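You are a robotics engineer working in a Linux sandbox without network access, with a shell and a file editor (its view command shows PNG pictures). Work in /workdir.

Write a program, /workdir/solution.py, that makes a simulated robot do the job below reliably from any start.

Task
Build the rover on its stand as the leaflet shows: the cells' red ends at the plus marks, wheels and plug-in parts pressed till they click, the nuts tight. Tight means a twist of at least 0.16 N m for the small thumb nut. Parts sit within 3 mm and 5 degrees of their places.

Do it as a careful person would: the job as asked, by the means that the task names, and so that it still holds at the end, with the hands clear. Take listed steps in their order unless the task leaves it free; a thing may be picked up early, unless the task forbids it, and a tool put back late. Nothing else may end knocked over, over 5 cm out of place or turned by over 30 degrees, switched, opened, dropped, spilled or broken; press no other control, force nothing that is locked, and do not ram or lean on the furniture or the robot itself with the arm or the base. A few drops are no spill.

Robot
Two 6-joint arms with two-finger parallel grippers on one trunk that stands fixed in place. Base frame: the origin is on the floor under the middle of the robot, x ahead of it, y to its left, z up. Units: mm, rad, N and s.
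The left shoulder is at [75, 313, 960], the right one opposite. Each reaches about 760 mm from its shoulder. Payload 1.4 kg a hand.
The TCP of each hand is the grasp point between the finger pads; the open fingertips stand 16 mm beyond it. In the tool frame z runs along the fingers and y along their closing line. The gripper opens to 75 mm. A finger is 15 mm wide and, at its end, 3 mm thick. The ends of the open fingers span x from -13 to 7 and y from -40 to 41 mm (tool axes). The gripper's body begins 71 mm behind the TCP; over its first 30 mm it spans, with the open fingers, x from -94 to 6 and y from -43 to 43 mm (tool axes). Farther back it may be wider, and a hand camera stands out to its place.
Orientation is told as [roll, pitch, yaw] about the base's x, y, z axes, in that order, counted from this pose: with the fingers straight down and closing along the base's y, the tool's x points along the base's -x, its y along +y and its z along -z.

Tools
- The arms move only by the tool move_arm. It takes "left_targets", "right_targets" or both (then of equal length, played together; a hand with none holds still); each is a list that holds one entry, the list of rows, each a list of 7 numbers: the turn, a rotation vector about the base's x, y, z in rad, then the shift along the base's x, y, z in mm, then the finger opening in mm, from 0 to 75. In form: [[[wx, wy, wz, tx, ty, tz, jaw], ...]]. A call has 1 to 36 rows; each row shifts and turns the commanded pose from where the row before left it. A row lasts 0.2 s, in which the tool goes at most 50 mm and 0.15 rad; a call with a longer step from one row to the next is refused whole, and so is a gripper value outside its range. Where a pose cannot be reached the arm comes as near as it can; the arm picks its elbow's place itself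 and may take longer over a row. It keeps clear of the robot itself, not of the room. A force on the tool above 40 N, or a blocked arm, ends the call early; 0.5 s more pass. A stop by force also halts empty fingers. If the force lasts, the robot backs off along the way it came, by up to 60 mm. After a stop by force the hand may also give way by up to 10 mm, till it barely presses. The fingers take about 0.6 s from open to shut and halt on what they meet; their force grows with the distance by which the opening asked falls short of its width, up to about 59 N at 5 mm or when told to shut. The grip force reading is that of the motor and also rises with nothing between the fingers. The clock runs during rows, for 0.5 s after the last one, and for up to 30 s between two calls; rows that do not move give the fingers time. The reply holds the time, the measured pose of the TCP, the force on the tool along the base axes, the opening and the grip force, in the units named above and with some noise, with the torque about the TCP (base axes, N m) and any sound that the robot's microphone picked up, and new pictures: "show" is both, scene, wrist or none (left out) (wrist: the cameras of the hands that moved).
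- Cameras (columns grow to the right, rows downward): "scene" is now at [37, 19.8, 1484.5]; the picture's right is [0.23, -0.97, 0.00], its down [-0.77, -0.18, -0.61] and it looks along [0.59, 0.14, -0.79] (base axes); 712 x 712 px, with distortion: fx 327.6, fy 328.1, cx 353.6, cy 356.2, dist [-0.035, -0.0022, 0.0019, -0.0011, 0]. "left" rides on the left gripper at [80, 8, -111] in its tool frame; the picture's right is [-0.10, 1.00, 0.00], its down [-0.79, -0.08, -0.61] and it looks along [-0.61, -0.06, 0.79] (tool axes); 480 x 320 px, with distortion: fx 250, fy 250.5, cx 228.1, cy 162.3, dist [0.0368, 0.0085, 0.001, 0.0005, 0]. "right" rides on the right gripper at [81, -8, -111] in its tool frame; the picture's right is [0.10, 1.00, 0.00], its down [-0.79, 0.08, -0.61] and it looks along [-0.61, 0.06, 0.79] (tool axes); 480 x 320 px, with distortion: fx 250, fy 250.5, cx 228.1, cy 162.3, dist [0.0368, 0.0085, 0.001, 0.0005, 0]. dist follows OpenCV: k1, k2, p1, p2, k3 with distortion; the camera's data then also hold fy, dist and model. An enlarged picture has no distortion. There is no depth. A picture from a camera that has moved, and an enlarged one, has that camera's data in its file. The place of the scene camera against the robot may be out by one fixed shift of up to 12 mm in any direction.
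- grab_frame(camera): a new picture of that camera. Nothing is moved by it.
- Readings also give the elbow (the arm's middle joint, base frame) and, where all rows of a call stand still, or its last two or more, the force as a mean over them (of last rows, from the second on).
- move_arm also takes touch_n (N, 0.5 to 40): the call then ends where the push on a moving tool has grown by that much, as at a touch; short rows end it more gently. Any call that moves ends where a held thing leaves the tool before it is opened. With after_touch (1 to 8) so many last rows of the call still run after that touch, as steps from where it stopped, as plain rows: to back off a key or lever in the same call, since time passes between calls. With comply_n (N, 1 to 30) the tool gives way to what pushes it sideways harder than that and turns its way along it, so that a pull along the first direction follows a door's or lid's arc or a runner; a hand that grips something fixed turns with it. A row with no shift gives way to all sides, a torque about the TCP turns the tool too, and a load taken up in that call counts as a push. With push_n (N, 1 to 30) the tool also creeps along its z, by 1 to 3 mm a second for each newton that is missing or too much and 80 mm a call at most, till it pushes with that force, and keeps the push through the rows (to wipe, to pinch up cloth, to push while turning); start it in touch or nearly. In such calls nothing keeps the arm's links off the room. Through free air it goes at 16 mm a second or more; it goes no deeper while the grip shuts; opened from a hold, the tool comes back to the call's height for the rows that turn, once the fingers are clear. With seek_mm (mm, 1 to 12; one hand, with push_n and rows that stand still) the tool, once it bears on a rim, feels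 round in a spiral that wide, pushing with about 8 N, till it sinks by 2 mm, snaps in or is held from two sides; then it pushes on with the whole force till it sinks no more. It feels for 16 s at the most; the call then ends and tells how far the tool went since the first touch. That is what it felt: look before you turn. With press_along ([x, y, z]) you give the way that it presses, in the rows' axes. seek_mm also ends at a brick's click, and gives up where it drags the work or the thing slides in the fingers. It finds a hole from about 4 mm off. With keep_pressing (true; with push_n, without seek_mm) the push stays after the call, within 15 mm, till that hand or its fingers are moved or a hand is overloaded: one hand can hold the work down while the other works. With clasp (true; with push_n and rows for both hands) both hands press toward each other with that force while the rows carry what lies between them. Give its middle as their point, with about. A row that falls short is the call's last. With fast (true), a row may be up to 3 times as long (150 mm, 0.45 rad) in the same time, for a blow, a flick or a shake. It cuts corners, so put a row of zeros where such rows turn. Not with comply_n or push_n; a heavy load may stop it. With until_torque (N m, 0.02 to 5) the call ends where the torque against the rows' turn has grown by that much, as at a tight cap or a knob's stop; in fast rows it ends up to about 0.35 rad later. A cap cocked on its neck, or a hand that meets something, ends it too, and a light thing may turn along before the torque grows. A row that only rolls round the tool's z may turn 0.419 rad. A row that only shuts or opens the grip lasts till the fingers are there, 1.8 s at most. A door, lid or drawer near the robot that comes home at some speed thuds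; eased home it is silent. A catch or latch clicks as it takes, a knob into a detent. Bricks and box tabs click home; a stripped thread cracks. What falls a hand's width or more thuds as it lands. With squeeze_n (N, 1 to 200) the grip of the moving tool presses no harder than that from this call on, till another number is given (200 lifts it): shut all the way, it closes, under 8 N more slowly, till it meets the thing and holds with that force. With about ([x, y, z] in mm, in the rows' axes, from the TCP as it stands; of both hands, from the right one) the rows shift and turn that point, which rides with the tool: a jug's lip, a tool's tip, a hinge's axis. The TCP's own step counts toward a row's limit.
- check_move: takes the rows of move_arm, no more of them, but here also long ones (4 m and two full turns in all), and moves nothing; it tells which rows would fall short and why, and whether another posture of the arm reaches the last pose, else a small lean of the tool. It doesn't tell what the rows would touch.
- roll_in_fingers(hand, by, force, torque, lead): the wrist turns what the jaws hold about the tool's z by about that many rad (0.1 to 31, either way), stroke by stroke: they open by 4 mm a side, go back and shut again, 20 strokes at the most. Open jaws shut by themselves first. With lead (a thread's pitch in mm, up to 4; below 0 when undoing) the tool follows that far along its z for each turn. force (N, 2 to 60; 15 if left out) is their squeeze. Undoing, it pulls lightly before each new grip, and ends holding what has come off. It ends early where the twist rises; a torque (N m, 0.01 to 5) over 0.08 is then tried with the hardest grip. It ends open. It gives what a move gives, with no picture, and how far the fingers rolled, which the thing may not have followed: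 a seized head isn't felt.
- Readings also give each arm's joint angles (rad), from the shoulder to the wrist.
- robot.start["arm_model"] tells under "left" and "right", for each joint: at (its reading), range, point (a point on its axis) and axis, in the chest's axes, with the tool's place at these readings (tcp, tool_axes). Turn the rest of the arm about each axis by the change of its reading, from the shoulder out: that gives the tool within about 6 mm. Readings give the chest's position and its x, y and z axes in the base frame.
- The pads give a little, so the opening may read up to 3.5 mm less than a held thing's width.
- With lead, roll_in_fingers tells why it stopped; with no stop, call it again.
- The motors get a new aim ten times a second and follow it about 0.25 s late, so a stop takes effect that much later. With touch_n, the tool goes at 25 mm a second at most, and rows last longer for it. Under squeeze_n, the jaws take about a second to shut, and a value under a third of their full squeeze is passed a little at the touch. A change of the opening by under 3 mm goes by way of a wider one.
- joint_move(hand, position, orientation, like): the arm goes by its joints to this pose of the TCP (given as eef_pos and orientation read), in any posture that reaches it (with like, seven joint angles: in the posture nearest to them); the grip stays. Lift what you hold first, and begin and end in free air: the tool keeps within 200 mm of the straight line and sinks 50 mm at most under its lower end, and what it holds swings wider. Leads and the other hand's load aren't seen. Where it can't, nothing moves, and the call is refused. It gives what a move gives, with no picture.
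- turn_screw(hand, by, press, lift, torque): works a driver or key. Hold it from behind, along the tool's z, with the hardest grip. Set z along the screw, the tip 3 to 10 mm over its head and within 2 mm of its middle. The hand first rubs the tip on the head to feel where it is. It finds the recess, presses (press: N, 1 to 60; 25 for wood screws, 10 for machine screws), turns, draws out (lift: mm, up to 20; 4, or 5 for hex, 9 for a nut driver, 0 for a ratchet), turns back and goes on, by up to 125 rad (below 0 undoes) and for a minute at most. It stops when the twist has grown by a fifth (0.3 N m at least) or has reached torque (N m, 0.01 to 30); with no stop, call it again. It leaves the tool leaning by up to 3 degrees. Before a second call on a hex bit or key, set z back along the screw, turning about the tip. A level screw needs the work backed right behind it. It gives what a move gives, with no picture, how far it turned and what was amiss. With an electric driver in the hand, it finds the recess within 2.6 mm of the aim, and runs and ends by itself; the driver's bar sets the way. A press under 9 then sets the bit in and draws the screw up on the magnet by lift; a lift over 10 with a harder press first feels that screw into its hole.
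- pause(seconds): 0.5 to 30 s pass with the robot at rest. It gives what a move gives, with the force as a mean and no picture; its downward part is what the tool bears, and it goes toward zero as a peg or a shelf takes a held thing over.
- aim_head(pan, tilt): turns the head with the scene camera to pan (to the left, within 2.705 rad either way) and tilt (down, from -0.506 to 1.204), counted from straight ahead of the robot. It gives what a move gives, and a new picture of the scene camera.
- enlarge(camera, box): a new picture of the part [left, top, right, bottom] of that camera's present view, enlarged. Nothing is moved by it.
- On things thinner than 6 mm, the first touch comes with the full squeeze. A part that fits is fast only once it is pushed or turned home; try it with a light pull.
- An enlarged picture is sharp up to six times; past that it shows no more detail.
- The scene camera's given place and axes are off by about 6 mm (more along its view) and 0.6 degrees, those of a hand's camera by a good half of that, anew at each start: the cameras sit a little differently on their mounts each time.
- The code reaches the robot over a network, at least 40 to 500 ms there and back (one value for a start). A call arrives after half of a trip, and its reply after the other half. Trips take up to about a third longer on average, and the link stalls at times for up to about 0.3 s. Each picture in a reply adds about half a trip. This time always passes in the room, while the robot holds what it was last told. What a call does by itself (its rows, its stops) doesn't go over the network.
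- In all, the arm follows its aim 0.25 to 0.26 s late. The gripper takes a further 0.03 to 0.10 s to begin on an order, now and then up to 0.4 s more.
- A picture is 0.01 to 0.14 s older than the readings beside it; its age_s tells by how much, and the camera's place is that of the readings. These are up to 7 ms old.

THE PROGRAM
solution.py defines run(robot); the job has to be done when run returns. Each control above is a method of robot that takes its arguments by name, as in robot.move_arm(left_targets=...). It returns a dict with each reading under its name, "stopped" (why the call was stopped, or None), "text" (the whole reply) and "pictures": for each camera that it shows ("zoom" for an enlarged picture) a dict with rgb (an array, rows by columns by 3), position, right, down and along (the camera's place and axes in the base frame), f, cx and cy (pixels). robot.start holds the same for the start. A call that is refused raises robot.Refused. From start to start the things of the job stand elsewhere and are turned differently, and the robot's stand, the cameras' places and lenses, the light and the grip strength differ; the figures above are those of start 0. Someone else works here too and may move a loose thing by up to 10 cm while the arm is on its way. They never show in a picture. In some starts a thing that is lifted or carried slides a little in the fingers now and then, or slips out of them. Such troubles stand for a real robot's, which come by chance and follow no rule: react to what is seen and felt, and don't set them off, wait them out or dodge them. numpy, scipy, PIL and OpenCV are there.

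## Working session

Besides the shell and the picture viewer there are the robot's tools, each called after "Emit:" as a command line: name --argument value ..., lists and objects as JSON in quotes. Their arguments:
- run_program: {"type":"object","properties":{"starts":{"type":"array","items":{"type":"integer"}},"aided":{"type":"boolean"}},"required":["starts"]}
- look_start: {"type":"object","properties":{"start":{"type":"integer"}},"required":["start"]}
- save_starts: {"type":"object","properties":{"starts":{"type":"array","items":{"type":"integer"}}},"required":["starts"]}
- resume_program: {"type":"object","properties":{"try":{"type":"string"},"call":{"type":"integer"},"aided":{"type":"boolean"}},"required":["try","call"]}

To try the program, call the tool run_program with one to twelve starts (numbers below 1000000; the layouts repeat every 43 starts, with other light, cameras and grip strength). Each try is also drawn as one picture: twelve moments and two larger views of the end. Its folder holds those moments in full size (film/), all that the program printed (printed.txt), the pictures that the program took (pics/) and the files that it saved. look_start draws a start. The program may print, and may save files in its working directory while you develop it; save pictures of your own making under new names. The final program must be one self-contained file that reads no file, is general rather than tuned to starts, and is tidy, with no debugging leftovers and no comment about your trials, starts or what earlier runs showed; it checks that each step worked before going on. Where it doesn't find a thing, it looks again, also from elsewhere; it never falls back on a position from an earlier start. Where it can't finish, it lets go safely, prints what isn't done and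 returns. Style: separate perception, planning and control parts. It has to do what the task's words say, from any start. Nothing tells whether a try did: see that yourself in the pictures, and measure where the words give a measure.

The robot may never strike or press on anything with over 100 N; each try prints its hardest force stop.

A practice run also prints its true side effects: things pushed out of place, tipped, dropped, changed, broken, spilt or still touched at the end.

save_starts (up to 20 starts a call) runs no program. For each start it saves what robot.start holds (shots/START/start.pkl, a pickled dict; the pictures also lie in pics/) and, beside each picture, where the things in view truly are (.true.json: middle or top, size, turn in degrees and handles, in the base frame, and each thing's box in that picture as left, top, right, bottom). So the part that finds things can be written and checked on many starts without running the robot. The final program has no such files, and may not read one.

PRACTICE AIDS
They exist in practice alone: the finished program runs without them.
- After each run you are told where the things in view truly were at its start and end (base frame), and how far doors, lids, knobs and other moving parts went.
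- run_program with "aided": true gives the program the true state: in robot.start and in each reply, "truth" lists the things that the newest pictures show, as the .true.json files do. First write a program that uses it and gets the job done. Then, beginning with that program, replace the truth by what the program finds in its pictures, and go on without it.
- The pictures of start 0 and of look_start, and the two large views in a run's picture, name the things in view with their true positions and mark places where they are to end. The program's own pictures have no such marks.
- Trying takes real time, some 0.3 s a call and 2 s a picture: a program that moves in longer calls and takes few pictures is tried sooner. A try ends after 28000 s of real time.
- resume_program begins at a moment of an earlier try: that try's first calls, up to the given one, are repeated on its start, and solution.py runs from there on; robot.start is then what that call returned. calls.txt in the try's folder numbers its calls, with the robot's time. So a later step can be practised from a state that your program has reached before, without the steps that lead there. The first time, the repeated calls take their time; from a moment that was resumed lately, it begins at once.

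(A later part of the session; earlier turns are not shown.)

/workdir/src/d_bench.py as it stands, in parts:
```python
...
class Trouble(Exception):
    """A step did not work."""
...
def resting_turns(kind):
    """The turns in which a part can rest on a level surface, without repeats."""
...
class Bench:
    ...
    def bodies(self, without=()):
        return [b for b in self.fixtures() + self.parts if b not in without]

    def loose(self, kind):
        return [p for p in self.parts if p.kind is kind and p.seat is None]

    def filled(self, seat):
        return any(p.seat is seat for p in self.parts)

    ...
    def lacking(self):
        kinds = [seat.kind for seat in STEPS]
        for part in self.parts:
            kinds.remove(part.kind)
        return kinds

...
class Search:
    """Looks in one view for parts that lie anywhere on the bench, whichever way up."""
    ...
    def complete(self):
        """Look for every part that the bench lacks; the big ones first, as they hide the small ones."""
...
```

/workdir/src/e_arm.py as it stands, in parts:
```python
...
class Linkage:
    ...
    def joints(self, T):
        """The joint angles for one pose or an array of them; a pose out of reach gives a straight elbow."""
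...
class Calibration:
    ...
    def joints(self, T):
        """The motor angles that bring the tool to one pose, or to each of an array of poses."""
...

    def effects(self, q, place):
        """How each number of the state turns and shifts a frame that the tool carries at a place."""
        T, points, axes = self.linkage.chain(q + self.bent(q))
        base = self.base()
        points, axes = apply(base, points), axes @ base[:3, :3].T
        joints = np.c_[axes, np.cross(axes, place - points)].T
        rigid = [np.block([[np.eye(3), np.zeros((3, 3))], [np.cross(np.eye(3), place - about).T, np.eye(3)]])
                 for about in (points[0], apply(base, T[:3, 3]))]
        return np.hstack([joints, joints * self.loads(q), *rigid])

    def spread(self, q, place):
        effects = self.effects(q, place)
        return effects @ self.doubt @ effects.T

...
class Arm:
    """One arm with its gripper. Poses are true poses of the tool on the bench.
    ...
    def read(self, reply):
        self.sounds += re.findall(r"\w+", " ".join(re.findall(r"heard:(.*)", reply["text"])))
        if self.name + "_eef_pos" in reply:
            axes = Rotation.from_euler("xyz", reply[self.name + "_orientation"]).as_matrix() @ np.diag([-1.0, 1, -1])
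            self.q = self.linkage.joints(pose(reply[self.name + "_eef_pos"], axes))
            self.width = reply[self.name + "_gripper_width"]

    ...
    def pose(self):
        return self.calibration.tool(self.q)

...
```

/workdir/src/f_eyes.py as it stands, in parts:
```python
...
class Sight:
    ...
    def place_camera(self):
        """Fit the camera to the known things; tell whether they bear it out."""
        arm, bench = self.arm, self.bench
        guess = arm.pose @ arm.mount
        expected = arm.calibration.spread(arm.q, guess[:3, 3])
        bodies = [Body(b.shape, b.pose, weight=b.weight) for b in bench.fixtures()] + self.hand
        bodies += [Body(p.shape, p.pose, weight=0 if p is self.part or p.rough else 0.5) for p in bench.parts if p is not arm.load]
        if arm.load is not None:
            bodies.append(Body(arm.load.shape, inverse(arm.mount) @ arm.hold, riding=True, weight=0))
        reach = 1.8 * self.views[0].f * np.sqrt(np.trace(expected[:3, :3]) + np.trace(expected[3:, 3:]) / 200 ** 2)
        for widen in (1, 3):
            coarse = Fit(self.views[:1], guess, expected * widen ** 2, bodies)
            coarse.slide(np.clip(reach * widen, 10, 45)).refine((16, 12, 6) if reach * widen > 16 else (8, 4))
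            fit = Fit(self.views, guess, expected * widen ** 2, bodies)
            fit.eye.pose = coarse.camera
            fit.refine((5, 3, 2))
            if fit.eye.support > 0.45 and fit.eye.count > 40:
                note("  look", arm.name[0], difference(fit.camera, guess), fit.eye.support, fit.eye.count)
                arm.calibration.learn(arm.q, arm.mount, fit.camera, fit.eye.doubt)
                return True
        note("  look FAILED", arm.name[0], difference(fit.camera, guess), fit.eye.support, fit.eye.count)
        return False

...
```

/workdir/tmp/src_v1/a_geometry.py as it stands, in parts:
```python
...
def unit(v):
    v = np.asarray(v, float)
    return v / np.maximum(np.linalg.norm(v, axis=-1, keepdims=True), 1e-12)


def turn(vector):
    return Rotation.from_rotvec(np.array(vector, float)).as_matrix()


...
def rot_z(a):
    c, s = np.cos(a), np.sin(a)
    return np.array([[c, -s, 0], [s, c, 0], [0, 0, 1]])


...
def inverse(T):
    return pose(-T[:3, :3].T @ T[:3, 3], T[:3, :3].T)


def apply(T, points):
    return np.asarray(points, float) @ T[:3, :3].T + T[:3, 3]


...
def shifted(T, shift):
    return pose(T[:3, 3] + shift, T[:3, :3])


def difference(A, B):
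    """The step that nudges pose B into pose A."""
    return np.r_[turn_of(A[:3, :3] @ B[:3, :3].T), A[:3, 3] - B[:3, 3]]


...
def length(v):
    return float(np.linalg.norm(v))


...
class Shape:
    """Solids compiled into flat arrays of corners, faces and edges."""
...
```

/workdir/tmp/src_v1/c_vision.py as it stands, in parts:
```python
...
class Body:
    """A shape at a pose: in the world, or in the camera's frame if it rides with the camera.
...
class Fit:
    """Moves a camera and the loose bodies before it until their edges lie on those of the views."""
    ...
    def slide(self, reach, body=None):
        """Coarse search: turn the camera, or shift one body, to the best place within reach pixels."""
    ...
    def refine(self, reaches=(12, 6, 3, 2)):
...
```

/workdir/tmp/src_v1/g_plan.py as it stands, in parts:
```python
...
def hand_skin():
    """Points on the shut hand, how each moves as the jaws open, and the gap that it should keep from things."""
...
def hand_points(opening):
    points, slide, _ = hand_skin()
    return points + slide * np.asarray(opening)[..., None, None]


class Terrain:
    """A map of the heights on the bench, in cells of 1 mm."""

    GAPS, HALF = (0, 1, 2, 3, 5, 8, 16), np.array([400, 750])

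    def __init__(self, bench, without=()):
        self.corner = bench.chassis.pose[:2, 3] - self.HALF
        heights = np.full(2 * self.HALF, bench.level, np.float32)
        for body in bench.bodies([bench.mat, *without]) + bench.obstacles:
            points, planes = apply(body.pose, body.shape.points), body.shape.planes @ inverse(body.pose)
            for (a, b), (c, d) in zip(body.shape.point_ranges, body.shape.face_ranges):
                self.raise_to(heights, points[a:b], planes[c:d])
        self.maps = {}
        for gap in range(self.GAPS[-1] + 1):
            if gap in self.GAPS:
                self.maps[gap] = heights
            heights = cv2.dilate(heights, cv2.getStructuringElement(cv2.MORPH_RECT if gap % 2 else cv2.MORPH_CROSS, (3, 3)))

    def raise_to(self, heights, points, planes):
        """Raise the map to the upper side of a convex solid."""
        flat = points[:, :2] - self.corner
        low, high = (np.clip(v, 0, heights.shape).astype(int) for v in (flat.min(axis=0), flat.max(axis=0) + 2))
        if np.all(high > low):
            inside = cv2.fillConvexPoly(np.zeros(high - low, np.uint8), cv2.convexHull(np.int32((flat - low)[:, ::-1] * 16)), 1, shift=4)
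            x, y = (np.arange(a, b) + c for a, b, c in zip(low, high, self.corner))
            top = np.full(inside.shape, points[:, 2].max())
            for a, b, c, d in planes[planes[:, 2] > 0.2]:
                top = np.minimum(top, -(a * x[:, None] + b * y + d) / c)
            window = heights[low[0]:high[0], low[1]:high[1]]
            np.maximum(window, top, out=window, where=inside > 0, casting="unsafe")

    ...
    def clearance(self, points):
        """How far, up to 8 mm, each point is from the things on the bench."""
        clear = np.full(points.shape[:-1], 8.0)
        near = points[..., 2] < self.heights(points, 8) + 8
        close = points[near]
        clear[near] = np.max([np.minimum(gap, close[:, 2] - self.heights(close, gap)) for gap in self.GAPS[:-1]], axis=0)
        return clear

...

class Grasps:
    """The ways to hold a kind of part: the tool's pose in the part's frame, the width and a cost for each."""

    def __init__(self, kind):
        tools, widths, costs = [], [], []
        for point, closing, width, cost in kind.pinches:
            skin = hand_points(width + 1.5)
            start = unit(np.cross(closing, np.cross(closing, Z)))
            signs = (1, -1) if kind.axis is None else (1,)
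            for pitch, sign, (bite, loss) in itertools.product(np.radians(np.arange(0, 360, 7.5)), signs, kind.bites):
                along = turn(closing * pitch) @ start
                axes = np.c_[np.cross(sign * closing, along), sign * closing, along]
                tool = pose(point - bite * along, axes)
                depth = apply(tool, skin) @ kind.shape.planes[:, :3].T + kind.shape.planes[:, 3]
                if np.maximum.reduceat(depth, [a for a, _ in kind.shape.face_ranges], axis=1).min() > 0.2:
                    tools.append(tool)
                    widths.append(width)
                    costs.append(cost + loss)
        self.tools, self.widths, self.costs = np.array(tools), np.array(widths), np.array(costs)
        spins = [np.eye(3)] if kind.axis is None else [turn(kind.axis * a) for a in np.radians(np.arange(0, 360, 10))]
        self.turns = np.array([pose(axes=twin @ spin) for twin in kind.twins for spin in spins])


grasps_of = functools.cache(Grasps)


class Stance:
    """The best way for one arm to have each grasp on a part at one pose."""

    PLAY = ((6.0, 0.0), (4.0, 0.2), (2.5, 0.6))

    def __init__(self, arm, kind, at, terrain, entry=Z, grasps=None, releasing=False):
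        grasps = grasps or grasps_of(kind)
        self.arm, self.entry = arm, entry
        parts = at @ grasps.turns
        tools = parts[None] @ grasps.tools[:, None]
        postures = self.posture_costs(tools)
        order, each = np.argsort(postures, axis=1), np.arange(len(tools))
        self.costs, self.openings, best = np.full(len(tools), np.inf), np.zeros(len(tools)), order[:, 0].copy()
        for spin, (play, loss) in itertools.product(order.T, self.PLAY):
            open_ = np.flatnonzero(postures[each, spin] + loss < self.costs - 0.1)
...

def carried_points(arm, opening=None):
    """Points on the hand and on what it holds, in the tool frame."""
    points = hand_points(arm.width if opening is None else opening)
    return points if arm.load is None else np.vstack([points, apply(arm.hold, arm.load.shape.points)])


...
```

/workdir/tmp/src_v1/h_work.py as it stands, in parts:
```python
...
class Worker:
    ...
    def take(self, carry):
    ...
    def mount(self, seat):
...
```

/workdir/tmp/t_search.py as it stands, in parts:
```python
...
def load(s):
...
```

```bash
cd /workdir; python3 - <<'E'
def sub(f,a,b,n=1):
    s=open(f).read(); assert a in s,(f,a); open(f,'w').write(s.replace(a,b,n))
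f='src/f_eyes.py'
sub(f,'''        expected = arm.calibration.spread(arm.q, guess[:3, 3])
''','')
sub(f,'''        reach = 1.8 * self.views[0].f * np.sqrt(np.trace(expected[:3, :3]) + np.trace(expected[3:, 3:]) / 200 ** 2)
        for widen in (1, 3):
            coarse = Fit(self.views[:1], guess, expected * widen ** 2, bodies)
            coarse.slide(np.clip(reach * widen, 10, 45)).refine((16, 12, 6) if reach * widen > 16 else (8, 4))
            fit = Fit(self.views, guess, expected * widen ** 2, bodies)
''','''        for looseness in (0, 5):
            arm.calibration.loosen(looseness)
            expected = arm.calibration.spread(arm.q, guess[:3, 3])
            reach = 1.8 * self.views[0].f * np.sqrt(np.trace(expected[:3, :3]) + np.trace(expected[3:, 3:]) / 200 ** 2)
            coarse = Fit(self.views[:1], guess, expected, bodies)
            coarse.slide(np.clip(reach, 10, 45)).refine((16, 12, 6) if reach > 16 else (8, 4))
            fit = Fit(self.views, guess, expected, bodies)
''')
f='src/e_arm.py'
sub(f,'''    def effects(self, q, place):''','''    def loosen(self, times):
        """Allow for a local error some times larger than is usual."""
        self.doubt[self.LOCAL, self.LOCAL] += np.diag((times * self.DEVIATION[self.LOCAL]) ** 2)

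    def effects(self, q, place):''')

f='src/g_plan.py'
s=open(f).read()
i,j=s.index('class Terrain:'),s.index('    def raise_to')
s=s[:i]+'''class Terrain:
    """A map of the heights on the bench and of the robot's own chest, in cells of 1 mm."""

    GAPS, HALF = (0, 1, 2, 3, 5, 8, 16), np.array([340, 620])
    CHEST = Body(Shape([box(-200, 172, -445, 445, 0, 850, None)]), np.eye(4))

    def __init__(self, bench, without=()):
        self.corner = bench.chassis.pose[:2, 3] - self.HALF
        heights = np.full(2 * self.HALF, bench.level, np.float32)
        for body in bench.bodies([bench.mat, *without]) + bench.obstacles + [self.CHEST]:
            points, planes = apply(body.pose, body.shape.points), body.shape.planes @ inverse(body.pose)
            for (a, b), (c, d) in zip(body.shape.point_ranges, body.shape.face_ranges):
                self.raise_to(heights, points[a:b], planes[c:d])
        self.maps = {}
        for gap in range(self.GAPS[-1] + 1):
            if gap in self.GAPS:
                self.maps[gap] = heights
            heights = cv2.dilate(heights, cv2.getStructuringElement(cv2.MORPH_RECT if gap % 2 else cv2.MORPH_CROSS, (3, 3)))

'''+s[j:]
i=s.index('class Grasps:')
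s=s[:i]+'''class Grasps:
    """Ways to hold a kind of part: the tool's pose in the part's frame, the width and a cost for each.

    turns are the turns that map the part onto itself; those that turn it over cost a little.
    """

    def __init__(self, kind, tools, widths, costs):
        self.tools, self.widths, self.costs = np.array(tools), np.array(widths), np.array(costs)
        spins = [np.eye(3)] if kind.axis is None else [turn(kind.axis * a) for a in np.radians(np.arange(0, 360, 10))]
        self.turns = np.array([pose(axes=twin @ spin) for twin in kind.twins for spin in spins])
        self.turn_costs = (0 if kind is SPACER else 0.8) * (np.arange(len(self.turns)) >= len(spins))


@functools.cache
def grasps_of(kind):
    """All the grasps in which the fingers meet a part only with their pads."""
    found, shape = [], kind.shape
    for point, closing, width, cost in kind.pinches:
        skin = hand_points(width + 1.5)
        skin = skin[skin[:, 2] > -110]
        lengthwise = kind.axis is not None and abs(closing @ kind.axis) > 0.9
        start = -X if closing[2] > 0.9 else unit(np.cross(closing, np.cross(closing, Z)))
        pitches = np.radians(np.arange(-45, 46, 15) if lengthwise else np.arange(0, 360, 7.5))
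        signs = (1, -1) if kind.axis is None or lengthwise else (1,)
        for pitch, sign, (bite, loss) in itertools.product(pitches, signs, kind.bites):
            along = turn(closing * pitch) @ start
            tool = pose(point - bite * along, np.c_[np.cross(sign * closing, along), sign * closing, along])
            points = apply(tool, skin)
            points = points[np.linalg.norm(points - kind.middle, axis=1) < kind.radius + 1]
            depth = np.maximum.reduceat(points @ shape.planes[:, :3].T + shape.planes[:, 3], [a for a, _ in shape.face_ranges], axis=1)
            if depth.min(initial=1) > 0.2:
                found.append((tool, width, cost + loss))
    return Grasps(kind, *zip(*found))


def posture_costs(arm, tools, entry=Z):
    """Best are joints far from their stops, fingers that point down and close level, and a camera that looks down."""
    costs = np.full(tools.shape[:-2], np.inf)
    downward = (tools[..., 2, 2] < -0.5) & (np.abs(tools[..., 2, 1]) < 0.65)
    T = tools[downward]
    away = T.copy()
    away[:, :3, 3] += 20 * entry + 45 * Z
    q = arm.calibration.joints(T)
    margin = np.minimum(arm.linkage.margin(q), arm.linkage.margin(arm.calibration.joints(away)))
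    view = -(T[:, 2, :3] @ arm.mount[:3, 2])
    cost = (0.6 * np.maximum(0.16 / np.maximum(margin, 0.03) - 1, 0) + 4 * np.maximum(q[:, 2] - 2.5, 0) + 1.5 * (1 + T[:, 2, 2])
            + 6 * T[:, 2, 1] ** 2 + 3 * np.maximum(0.6 - view, 0))
    for tool, loss in arm.shunned:
        alike = np.sum(T[:, :3, :3] * tool[:3, :3], axis=(1, 2)) > 2.94
        cost[alike & (np.linalg.norm(T[:, :3, 3] - tool[:3, 3], axis=1) < 15)] += loss
    costs[downward] = np.where(margin > 0.03, cost, np.inf)
    return costs


def crowding(tools, openings, terrain):
    """A cost for how near the hand comes to things at each of some poses."""
    costs = np.zeros(len(tools))
    for k in range(0, len(tools), 100):
        T = tools[k:k + 100]
        points = hand_points(openings[k:k + 100]) @ np.swapaxes(T[:, :3, :3], 1, 2) + T[:, None, :3, 3]
        share = (terrain.clearance(points) / hand_skin()[2]).min(axis=1, initial=1)
        costs[k:k + 100] = np.where(share > 0.3, 6 * (1 - share) ** 2, np.inf)
    return costs


class Stance:
    """The best way for one arm to have each grasp on a part at one pose.

    It is worked out lazily: costs holds lower bounds until work_out has been called for a grasp.
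    """

    PLAY = ((6.0, 0.0), (4.0, 0.2), (2.5, 0.6))

    def __init__(self, arm, grasps, at, terrain, entry=Z, releasing=False):
        self.arm, self.grasps, self.terrain, self.entry, self.releasing = arm, grasps, terrain, entry, releasing
        self.turned = at @ grasps.turns
        self.postures = posture_costs(arm, self.turned[None] @ grasps.tools[:, None], entry) + grasps.turn_costs
        self.costs = self.postures.min(axis=1)
        self.done = ~np.isfinite(self.costs)
        self.spins, self.openings = np.zeros(len(self.costs), int), np.zeros(len(self.costs))

    def work_out(self, chosen):
        chosen = chosen[~self.done[chosen]]
        self.costs[chosen], self.done[chosen] = np.inf, True
        for spins, (play, loss) in itertools.product(np.argsort(self.postures[chosen], axis=1).T, self.PLAY):
            hopeful = self.postures[chosen, spins] + loss < self.costs[chosen] - 0.1
            if hopeful.any():
                k, spin = chosen[hopeful], spins[hopeful]
                opening = np.minimum(self.grasps.widths[k] + 2 * play * (0.7 if self.releasing else 1), WIDEST_JAW)
                costs = self.postures[k, spin] + loss + crowding(self.turned[spin] @ self.grasps.tools[k], opening, self.terrain)
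                better = costs < self.costs[k]
                self.costs[k[better]], self.openings[k[better]], self.spins[k[better]] = costs[better], opening[better], spin[better]


def cheapest(stances):
    """The cost and the number of the grasp that serves best in all of some stances."""
    while True:
        costs = stances[0].grasps.costs + sum(s.costs for s in stances)
        order = np.argsort(costs)
        if not np.isfinite(costs[order[0]]) or all(s.done[order[0]] for s in stances):
            return costs[order[0]], order[0]
        for stance in stances:
            stance.work_out(order[~stance.done[order] & np.isfinite(costs[order])][:12])


class Carry:
    """The cheapest way to take a part from one pose to another with one grasp, given a stance for each arm at both."""

    def __init__(self, takes, leaves):
        (self.cost, k), take, leave = min(((cheapest(pair), *pair) for pair in zip(takes, leaves)), key=lambda c: c[0][0])
        self.arm, self.entry, self.grasp, self.width = take.arm, leave.entry, take.grasps.tools[k], take.grasps.widths[k]
        self.start, self.opening, self.take_cost = take.turned[take.spins[k]], take.openings[k], take.costs[k]
        self.goal, self.release, self.leave_cost = leave.turned[leave.spins[k]], leave.openings[k], leave.costs[k]
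        self.part = self.seat = None


class Stroke:
    """The best clockwise turn that an arm can give a nut on its post with one of some grasps."""

    STEP, LONGEST, OPENING = np.radians(5), 32, 32.0

    def __init__(self, arm, at, tools, losses, terrain):
        spins = np.array([at @ pose(axes=rot_z(-a)) for a in np.arange(72) * self.STEP])
        tools, losses = tools[(at @ tools)[:, 2, 2] < -0.5], losses[(at @ tools)[:, 2, 2] < -0.5]
        T = spins[None] @ tools[:, None]
        costs = posture_costs(arm, T)
        open_ = costs < 3.5
        cramped = crowding(T[open_], np.full(open_.sum(), self.OPENING), terrain)
        costs[open_] += np.where(cramped < 1.5, cramped, np.inf)
        costs[~open_] = np.inf
        worst = np.maximum.accumulate([np.roll(costs, -n, axis=1) for n in range(self.LONGEST + 1)])
        totals = 0.5 * worst + losses[:, None] + 30 / (np.arange(self.LONGEST + 1)[:, None, None] + 0.5)
        self.arm, self.cost = arm, totals.min(initial=np.inf)
        if np.isfinite(self.cost):
            n, k, spin = np.unravel_index(totals.argmin(), totals.shape)
            self.angle, self.start, self.grasp = n * self.STEP, spins[spin], tools[k]

    def tool(self, angle, height):
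        """The tool's pose when it has turned by an angle, with the nut at some height over its seat."""
        return shifted(self.start, height * Z) @ pose(axes=rot_z(-angle)) @ self.grasp

    def path(self, angles, heights, pace):
        n = int(abs(angles[1] - angles[0]) / pace) + 1
        return [self.arm.calibration.joints(self.tool(*at)) for at in np.linspace(*np.transpose([angles, heights]), n + 1)[1:]]


class Planner:
    """Chooses the next carry for a seat: straight there if it can, else to a better place on the bench."""

    REGRASP = 4.0

    def __init__(self, bench, arms):
        self.bench, self.arms = bench, arms

    def stances(self, kind, at, terrain, **options):
        return [Stance(arm, grasps_of(kind), at, terrain, **options) for arm in self.arms]

    def next_carry(self, seat):
        kind, chassis = seat.kind, self.bench.chassis.pose
        parts = self.bench.loose(kind)
        seats = [s for s in STEPS[STEPS.index(seat):] if s.kind is kind and not self.bench.filled(s)][:len(parts)]
        takes = [self.stances(kind, p.pose, Terrain(self.bench, [p])) for p in parts]
        terrain = Terrain(self.bench, parts)
        leaves = [self.stances(kind, chassis @ s.pose, terrain, entry=chassis[:3, :3] @ s.entry, releasing=True) for s in seats]
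        carries = [[Carry(take, leave) for take in takes] for leave in leaves]
        order = min(itertools.permutations(range(len(parts)), len(seats)), key=lambda order: 0.01 * self.way(parts[order[0]], seat)
                    * (kind is not SPACER) + sum(min(row[k].cost, 12) for row, k in zip(carries, order)))
        k = next((k for k in order if self.way(parts[k], seat) < 15), order[0])
        carry = carries[0][k]
        carry.seat = seat
        least = min(cheapest([s])[0] for s in leaves[0]) + min(cheapest([s])[0] for s in takes[k])
        if not np.isfinite(least):
            raise Trouble(f"no hand can get at the {kind.name} or its place")
        if carry.cost > least + self.REGRASP:
            carry = min(carry, self.detour(parts[k], takes[k], leaves[0]), key=lambda c: c.cost)
        if not np.isfinite(carry.cost):
            raise Trouble(f"no way is found to bring the {kind.name} to its place")
        carry.part = parts[k]
        return carry

    def way(self, part, seat):
        return length(part.pose[:3, 3] - (self.bench.chassis.pose @ seat.pose)[:3, 3])

    def free_places(self, part, terrain):
        """Level places with room round them, in easy reach of the left, both or the right arm."""
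        bench, room = self.bench, part.kind.radius + 14
        x0, y0 = bench.chassis.pose[:2, 3]
        spots = np.array([(x, y, 0) for x in np.arange(bench.front + room + 10, x0 + 130, 10) for y in np.arange(y0 - 480, y0 + 480, 10)])
        ring = np.array([(r * np.cos(a), r * np.sin(a), 0) for r in np.linspace(0, room, 5) for a in np.arange(12) * np.pi / 6])
        heights = terrain.heights(spots[:, None] + ring, 5)
        spots[:, 2] = heights.max(axis=1)
        spots = spots[(np.ptp(heights, axis=1) < 1) & (spots[:, 2] < bench.level + BOARD_HEIGHT + 1)]
        cramped = np.clip(terrain.heights(spots[:, None] + 3 * ring, 16) - spots[:, 2:], 0, 40).mean(axis=1)
        return [spots[np.argmin(np.hypot(spots[:, 0] - 400, spots[:, 1] - y) + 8 * cramped)] for y in (260, 0, -260)] if len(spots) else []

    def resting_poses(self, part, terrain):
        """Poses in which a part can be put down at the free places."""
        kind = part.kind
        for place, rest in itertools.product(self.free_places(part, terrain), resting_turns(kind)):
            upright = kind.axis is not None and abs(rest[2] @ kind.axis) > 0.99
            if rest[2, 2] > 0.99 or kind is SPACER or part.pose[2, 2] < 0.8:
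                for yaw in [0] if upright else np.radians(np.arange(0, 360 if len(kind.twins) == 1 else 180, 45)):
                    axes = rot_z(yaw) @ rest
                    yield pose(place - axes @ kind.middle - Z * ((kind.shape.points - kind.middle) @ axes[2]).min(), axes)

    def detour(self, part, takes, leaves):
        """The first carry of the cheapest chain that rests the part once or twice on its way."""
        terrain = Terrain(self.bench, [part])
        stops = [self.stances(part.kind, at, terrain) for at in self.resting_poses(part, terrain)]
        carries = [Carry(takes, stop) for stop in stops]
        onward = np.array([Carry(stop, leaves).cost for stop in stops])
        totals = np.array([c.cost for c in carries]) + self.REGRASP + onward
        for k in np.argsort([c.cost for c in carries])[:8]:
            for later in np.argsort(onward)[:6]:
                ends = carries[k].cost + 2 * self.REGRASP + onward[later]
                if ends < totals.min():
                    totals[k] = min(totals[k], ends + Carry(stops[k], stops[later]).cost)
        for carry, total in zip(carries, totals):
            carry.cost = total
        return min(carries, key=lambda c: c.cost, default=Carry(takes, leaves))

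    def confirm(self, carry):
        """Bring a carry into line with how its part has been seen to lie; tell whether it is still good."""
        part = carry.part
        tool = part.pose @ carry.grasp
        moved = difference(tool, carry.start @ carry.grasp)
        cost = posture_costs(carry.arm, tool[None]) + crowding(tool[None], np.array([carry.opening]), Terrain(self.bench, [part]))
        return length(moved[3:]) < 15 and length(moved[:3]) < 0.3 and cost[0] < carry.take_cost + 1.5

    def held(self, arm):
        return Grasps(arm.load.kind, [inverse(arm.hold)], [arm.held_width + 0.5], [0])

    def adjust(self, carry):
        """Bring a carry into line with how its part sits in the fingers; tell whether it can still be done."""
        arm = carry.arm
        stance = Stance(arm, self.held(arm), carry.goal, Terrain(self.bench, [arm.load]), carry.entry, releasing=True)
        if np.isfinite(cheapest([stance])[0]):
            carry.goal, carry.release = stance.turned[stance.spins[0]], stance.openings[0]
            return True
        tool = carry.goal @ inverse(arm.hold)
        moved = difference(tool, carry.goal @ carry.grasp)
        return length(moved[3:]) < 3.5 and length(moved[:3]) < 0.07

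    def set_down(self, carry):
        """Turn a carry into one that rests its part on the bench; tell whether a place is found."""
        arm = carry.arm
        terrain = Terrain(self.bench, [arm.load])
        stances = [Stance(arm, self.held(arm), at, terrain) for at in self.resting_poses(arm.load, terrain)]
        stance = min(stances, key=lambda s: cheapest([s])[0], default=None)
        if stance is None or not np.isfinite(stance.costs[0]):
            return False
        carry.seat, carry.entry, carry.goal, carry.release = None, Z, stance.turned[stance.spins[0]], stance.openings[0]
        return True

    def stroke(self, seat, nut, holder=None):
        """The best stroke for a nut: with the grasp that an arm has on it, or with any."""
        at, terrain = self.bench.chassis.pose @ seat.pose, Terrain(self.bench, [nut])
        if holder:
            grasp = inverse(holder.hold @ pose(axes=NUT.twins[int(nut.pose[2, 2] < 0)]))
            return Stroke(holder, at, grasp[None], np.zeros(1), terrain)
        grasps = grasps_of(NUT)
        firm = grasps.costs < 0.8
        return min((Stroke(arm, at, grasps.tools[firm], grasps.costs[firm], terrain) for arm in self.arms), key=lambda s: s.cost)


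'''+s[s.index('def carried_points'):]
open(f,'w').write(s)
E
cat > tmp/t_plan.py <<'E'
import sys; sys.path[:0]=['dev','src','tmp']
from t_search import *
from g_plan import *
import d_bench; d_bench.note=lambda *a:0
def describe(c):
    a,b=c.start@c.grasp,c.goal@c.grasp; d=lambda T:(int(np.degrees(np.arccos(-T[2,2]))),int(np.degrees(np.arcsin(T[2,1]))),int(np.degrees(np.arcsin(-T[2,:3]@c.arm.mount[:3,2]))),round(float(c.arm.linkage.margin(c.arm.calibration.joints(T))),2))
    return f"{c.arm.name[0]} {c.cost:.1f} w{c.width:.0f} +{c.opening-c.width:.0f} +{c.release-c.width:.0f} {d(a)} {d(b)}"+('' if c.seat else f' -> {c.goal[:3,3].round()} {c.goal[2,2]:.1f}')
if __name__=='__main__':
  for s in map(int,sys.argv[1:]):
    view,cam,bench,T=load(s); Search(view,cam,bench).complete()
    class R: start=pickle.load(open(f'shots/{s}/start.pkl','rb'))
    arms=[Arm(R,n) for n in('left','right')]; P=Planner(bench,arms); print(s,bench.chassis.pose[:3,3].round(),bench.front,[k.name for k in bench.lacking()]); t0=time.time()
    for seat in STEPS:
        for _ in range(4):
            t=time.time()
            try: c=P.next_carry(seat)
            except (Trouble,IndexError) as e: print('  ',seat.name,'TROUBLE',e); break
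            if c.cost>1.5 or time.time()-t>2: print('  ',seat.name,describe(c),f'{time.time()-t:.1f}s')
            c.part.pose=c.goal; c.part.seat=c.seat
            if c.seat and seat.kind is NUT:
                t=time.time(); k=P.stroke(seat,c.part); print('     stroke',k.arm.name,round(k.cost,1),round(np.degrees(k.angle)),round(np.degrees(np.arccos(-k.tool(0,0)[2,2]))),f'{time.time()-t:.1f}s')
            if c.seat: break
    print('  total',round(time.time()-t0))
E
cat tmp/t_search.py | head -20; OMP_NUM_THREADS=1 python3 tmp/t_plan.py 0 6 10 4
```

```text
import sys,pickle,time,os; sys.path[:0]=['dev','src','tmp']
from t_survey import *; from mont import mont
def load(s):
    log=pickle.load(open(f'runs/008_start{s}/log.pkl','rb')); view=View.joined(log['tiles'],View(log['wide']))
    if not os.path.exists(f'tmp/sv{s}.pkl'):
        S=Survey(R(log)); S.enlarged=lambda p:view; bench,_=S.run()
        pickle.dump((S.camera,bench.chassis.pose,[b.pose for b in bench.trays],[(p.kind.name,p.pose) for p in bench.parts],S.wide),open(f'tmp/sv{s}.pkl','wb'))
    cam,c,tr,ps,wide=pickle.load(open(f'tmp/sv{s}.pkl','rb')); K={x.kind.name:x.kind for x in STEPS}
    bench=Bench(c); bench.trays=[Body(t.shape,p) for t,p in zip(TRAYS,tr)]; bench.parts=[Part(K[n],p) for n,p in ps]
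    S=Survey(None); S.wide=wide; S.camera=cam; S.find_obstacles(bench)
    T=log['truth'][-1]; M=register(T,bench)
    return view,cam,bench,[(t['name'],apply(M,t['centre']),t) for t in T]
if __name__=='__main__':
    ims=[];lab=[]
    for s in (0,1,4,6,7,10,11):
        view,cam,bench,T=load(s)
        for n,c,t in T:
            if min(length(c-p.middle) for p in bench.parts)>8:
                u,v=view.pixels(apply(inverse(cam),c)).astype(int); ims.append(view.image[max(0,v-60):v+60,u-60:u+60]); lab.append(f"{s} t{t['tilt']}")
    mont(ims,8,'tmp/a.png',(180,180),lab)
0 [568.  65. 785.] 361.92076680506466 []
   left motor l 10.9 w25 +12 +12 (12, 10, 44, 0.32) (12, 10, 44, 0.32) -> [420. 467. 762.] 1.0 1.9s
   left motor l 5.8 w25 +8 +8 (25, 24, 41, 0.32) (25, 24, 41, 0.3) 0.5s
   right motor l 8.9 w25 +12 +8 (34, 17, 22, 0.32) (34, 18, 22, 0.22) 0.4s
   rear spacer l 3.2 w12 +12 +8 (37, 0, 14, 0.25) (37, 0, 14, 0.19) 1.5s
   right spacer l 5.3 w12 +8 +8 (37, 2, 14, 0.32) (52, 0, 74, 0.13) 8.4s
   deck r 5.1 w43 +12 +8 (52, 0, 0, 0.32) (52, 0, 0, 0.25) 1.2s
   rear nut l 4.0 w22 +12 +8 (44, 0, 7, 0.32) (45, 0, 7, 0.31) 2.1s
     stroke left 3.2 85 53 0.1s
     stroke left 2.0 120 30 0.2s
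   right nut r 2.3 w22 +12 +8 (29, 0, 81, 0.27) (30, 0, 81, 0.08) 0.7s
     stroke left 2.5 110 45 0.2s
   beacon r 5.5 w21 +12 +8 (52, 0, 0, 0.26) (52, 0, 0, 0.28) 0.4s
   distance sensor r 3.8 w44 +12 +8 (45, 0, 7, 0.3) (45, 0, 7, 0.26) 0.5s
   control module l 4.1 w44 +12 +8 (44, 0, 7, 0.16) (45, 0, 7, 0.3) 0.7s
  total 26
6 [516.  22. 780.] 307.9996009261407 []
   caster l 5.8 w27 +12 +12 (3, 2, 54, 0.16) (4, 2, 56, 0.32) -> [362.  17. 752.] 0.3 6.7s
   caster r 1.7 w27 +12 +8 (40, -2, 86, 0.2) (29, 0, 22, 0.28) 1.0s
   left motor l 1.7 w25 +12 +8 (14, 0, 67, 0.31) (14, 0, 67, 0.15) 0.5s
   right motor r 2.7 w25 +12 +8 (22, 0, 74, 0.22) (22, 0, 74, 0.12) 0.5s
   rear spacer l 2.7 w12 +12 +8 (37, 0, 15, 0.24) (37, 0, 14, 0.31) 1.5s
   left spacer l 8.0 w12 +8 +4 (37, 2, 14, 0.32) (52, 0, 74, 0.13) 9.6s
   deck r 2.4 w33 +12 +8 (22, 0, 74, 0.29) (22, 0, 74, 0.04) 0.2s
   rear nut l 2.9 w22 +12 +8 (37, 0, 14, 0.31) (37, 0, 14, 0.31) 2.1s
     stroke left 2.8 105 52 0.1s
     stroke left 1.4 145 15 0.3s
     stroke right 1.9 125 30 0.3s
   beacon r 1.6 w21 +12 +8 (37, 0, 86, 0.13) (37, 0, 86, 0.1) 0.3s
   distance sensor r 1.8 w44 +12 +8 (29, 0, 22, 0.31) (29, 0, 22, 0.3) 0.2s
   control module r 2.7 w44 +12 +8 (37, 0, 14, 0.3) (37, 0, 14, 0.29) 0.2s
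  total 29
10 [515. -15. 778.] 305.35808820001375 []
   rear cell l 1.6 w18 +12 +8 (14, 0, 37, 0.31) (17, 10, 37, 0.18) 0.7s
   caster l 8.9 w27 +12 +12 (35, -11, 17, 0.18) (34, -2, 18, 0.24) -> [373. 204. 760.] 0.3 6.3s
   caster l 2.1 w27 +12 +8 (33, -2, 82, 0.26) (37, 0, 14, 0.26) 1.0s
   left motor l 5.0 w25 +12 +12 (0, 0, 52, 0.32) (0, 0, 52, 0.33) -> [386. 413. 755.] 1.0 1.0s
   right motor r 1.7 w25 +12 +8 (22, 0, 74, 0.29) (22, 0, 74, 0.19) 0.2s
   rear spacer l 2.7 w12 +12 +8 (37, 0, 14, 0.25) (37, 0, 14, 0.28) 1.3s
   deck r 1.7 w43 +12 +8 (29, 0, 22, 0.32) (30, 0, 22, 0.31) 0.2s
   rear nut r 2.9 w22 +12 +8 (37, 0, 14, 0.22) (37, 0, 14, 0.3) 1.9s
     stroke right 2.9 105 52 0.1s
     stroke left 1.8 125 23 0.2s
     stroke right 1.4 135 15 0.2s
   beacon r 2.7 w21 +12 +8 (37, 0, 14, 0.28) (37, 0, 14, 0.28) 0.3s
   distance sensor r 1.7 w44 +12 +8 (29, 0, 22, 0.32) (30, 0, 22, 0.3) 0.2s
   control module r 1.6 w34 +12 +6 (22, 0, 74, 0.29) (22, 0, 74, 0.12) 0.1s
  total 19
4 [478. -65. 778.] 266.3942165931903 []
   rear cell l 1.9 w18 +12 +6 (22, 0, 29, 0.29) (24, 9, 29, 0.32) 0.6s
   line sensor l 2.2 w46 +12 +8 (17, 15, 44, 0.3) (7, 0, 44, 0.23) 0.2s
   caster l 4.2 w27 +12 +8 (45, 0, 7, 0.25) (44, 0, 7, 0.23) 1.1s
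   left motor l 5.3 w25 +12 +8 (30, 0, 22, 0.27) (29, 0, 22, 0.14) 0.8s
   rear spacer l 2.7 w12 +12 +8 (37, 0, 14, 0.23) (37, 0, 14, 0.29) 1.6s
   right spacer l 1.6 w12 +12 +8 (30, 0, 81, 0.17) (29, 0, 81, 0.06) 0.7s
   rear nut r 0.7 w22 +12 +8 (22, 0, 74, 0.22) (22, 0, 74, 0.23) 2.2s
     stroke right 2.2 120 38 0.2s
     stroke right 1.2 160 15 0.4s
     stroke right 0.9 160 8 0.3s
  total 13
```

```bash
cd /workdir; ls; wc -l src/*.py dev/*.py; cat src/a_*.py
```

```text
dev
pics
runs
shots
solution.py
src
start0
tmp
   154 src/a_geometry.py
   220 src/b_models.py
   335 src/c_vision.py
   411 src/d_bench.py
   266 src/e_arm.py
   162 src/f_eyes.py
   390 src/g_plan.py
   142 src/h_work.py
    19 dev/base.py
    64 dev/bundle.py
    54 dev/exp1.py
    22 dev/exp2.py
    32 dev/kin.py
    10 dev/mont.py
     9 dev/overlay.py
    17 dev/plot.py
   113 dev/pmodels.py
    17 dev/rect.py
    70 dev/rig.py
    12 dev/sol_main.py
  2519 total
import copy
import functools
import itertools
import re

import cv2
import numpy as np
from scipy.spatial import ConvexHull
from scipy.spatial.transform import Rotation


# ======================================================================
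# Geometry: rigid poses and bodies made of convex solids (mm, rad)
# ======================================================================

def unit(v):
    v = np.asarray(v, float)
    return v / np.maximum(np.linalg.norm(v, axis=-1, keepdims=True), 1e-12)


def turn(vector):
    return Rotation.from_rotvec(np.array(vector, float)).as_matrix()


def turn_of(matrix):
    return Rotation.from_matrix(np.array(matrix[:3, :3])).as_rotvec()


def rot_x(a):
    c, s = np.cos(a), np.sin(a)
    return np.array([[1, 0, 0], [0, c, -s], [0, s, c]])


def rot_y(a):
    c, s = np.cos(a), np.sin(a)
    return np.array([[c, 0, s], [0, 1, 0], [-s, 0, c]])


def rot_z(a):
    c, s = np.cos(a), np.sin(a)
    return np.array([[c, -s, 0], [s, c, 0], [0, 0, 1]])


def pose(place=(0, 0, 0), axes=None):
    T = np.eye(4)
    T[:3, 3] = place
    if axes is not None:
        T[:3, :3] = axes
    return T


def inverse(T):
    return pose(-T[:3, :3].T @ T[:3, 3], T[:3, :3].T)


def apply(T, points):
    return np.asarray(points, float) @ T[:3, :3].T + T[:3, 3]


def nudged(T, step):
    """T turned about its own origin by step[:3] and shifted by step[3:], in the parent's axes."""
    return pose(T[:3, 3] + step[3:], turn(step[:3]) @ T[:3, :3])


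def shifted(T, shift):
    return pose(T[:3, 3] + shift, T[:3, :3])


def difference(A, B):
    """The step that nudges pose B into pose A."""
    return np.r_[turn_of(A[:3, :3] @ B[:3, :3].T), A[:3, 3] - B[:3, 3]]


def heading(T):
    return np.arctan2(T[1, 0] - T[0, 1], T[0, 0] + T[1, 1])


def length(v):
    return float(np.linalg.norm(v))


class Solid:
    """The convex hull of some points. A plain solid hides things but offers no edges of its own."""

    def __init__(self, points, colour, plain=False, shiny=False):
        self.points = np.asarray(points, float)
        self.colour, self.plain, self.shiny = colour, plain, shiny

    def at(self, place=(0, 0, 0), axes=None):
        return Solid(apply(pose(place, axes), self.points), self.colour, self.plain, self.shiny)


def prism(outline, z0, z1, colour, **kind):
    return Solid([(x, y, z) for z in (z0, z1) for x, y in outline], colour, **kind)


def box(x0, x1, y0, y1, z0, z1, colour, **kind):
    return prism([(x0, y0), (x1, y0), (x1, y1), (x0, y1)], z0, z1, colour, **kind)


def lathe(profile, colour, sides=24, **kind):
    """A solid of revolution about z from (radius, z) pairs."""
    a = np.arange(sides) * 2 * np.pi / sides
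    mean = 2 / (1 + np.cos(np.pi / sides))
    return Solid(np.vstack([np.c_[r * mean * np.cos(a), r * mean * np.sin(a), np.full(sides, z)]
                            for r, z in profile]), colour, **kind)


def cylinder(r, z0, z1, colour, sides=24, **kind):
    return lathe([(r, z0), (r, z1)], colour, sides, **kind)


def rounded(corners, radius, steps=5):
    """An anticlockwise outline with its corners rounded."""
    corners, points = np.asarray(corners, float), []
    for i, c in enumerate(corners):
        a, b = unit(c - corners[i - 1]), unit(corners[(i + 1) % len(corners)] - c)
        bend = np.arccos(a @ b)
        middle = c + unit(b - a) * radius / np.cos(bend / 2)
        angles = np.arctan2(-a[0], a[1]) + np.linspace(0, bend, steps)
        points += list(middle + radius * np.c_[np.cos(angles), np.sin(angles)])
    return points


class Shape:
    """Solids compiled into flat arrays of corners, faces and edges."""

    def __init__(self, solids):
        self.solids = solids
        planes, edges, sides, owner, self.face_ranges, self.point_ranges = [], [], [], [], [], []
        n_points = n_faces = 0
        for k, solid in enumerate(solids):
            hull = ConvexHull(solid.points)
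            _, first, face = np.unique(np.round(hull.equations, 5) + 0.0, axis=0,
                                       return_index=True, return_inverse=True)
            face = face.ravel()
            for corner in range(3):
                other = face[hull.neighbors[:, corner]]
                keep = (face < other) & (not solid.plain)
                edges.append(np.delete(hull.simplices, corner, axis=1)[keep] + n_points)
                sides.append(np.c_[face, other][keep] + n_faces)
            planes.append(hull.equations[first])
            owner += [k] * len(first)
            self.face_ranges.append((n_faces, n_faces + len(first)))
            self.point_ranges.append((n_points, n_points + len(solid.points)))
            n_points += len(solid.points)
            n_faces += len(first)
        self.points = np.vstack([s.points for s in solids])
        self.planes, self.edges, self.sides = np.vstack(planes), np.vstack(edges), np.vstack(sides)
        self.owner = np.array(owner)
        self.colours = np.array([s.colour or (np.nan,) * 3 for s in solids], float)[self.owner]
        self.shiny = np.array([s.shiny for s in solids])[self.owner]
        normals = self.planes[:, :3]
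        self.sharp = np.sum(normals[self.sides[:, 0]] * normals[self.sides[:, 1]], axis=1) < 0.6
```

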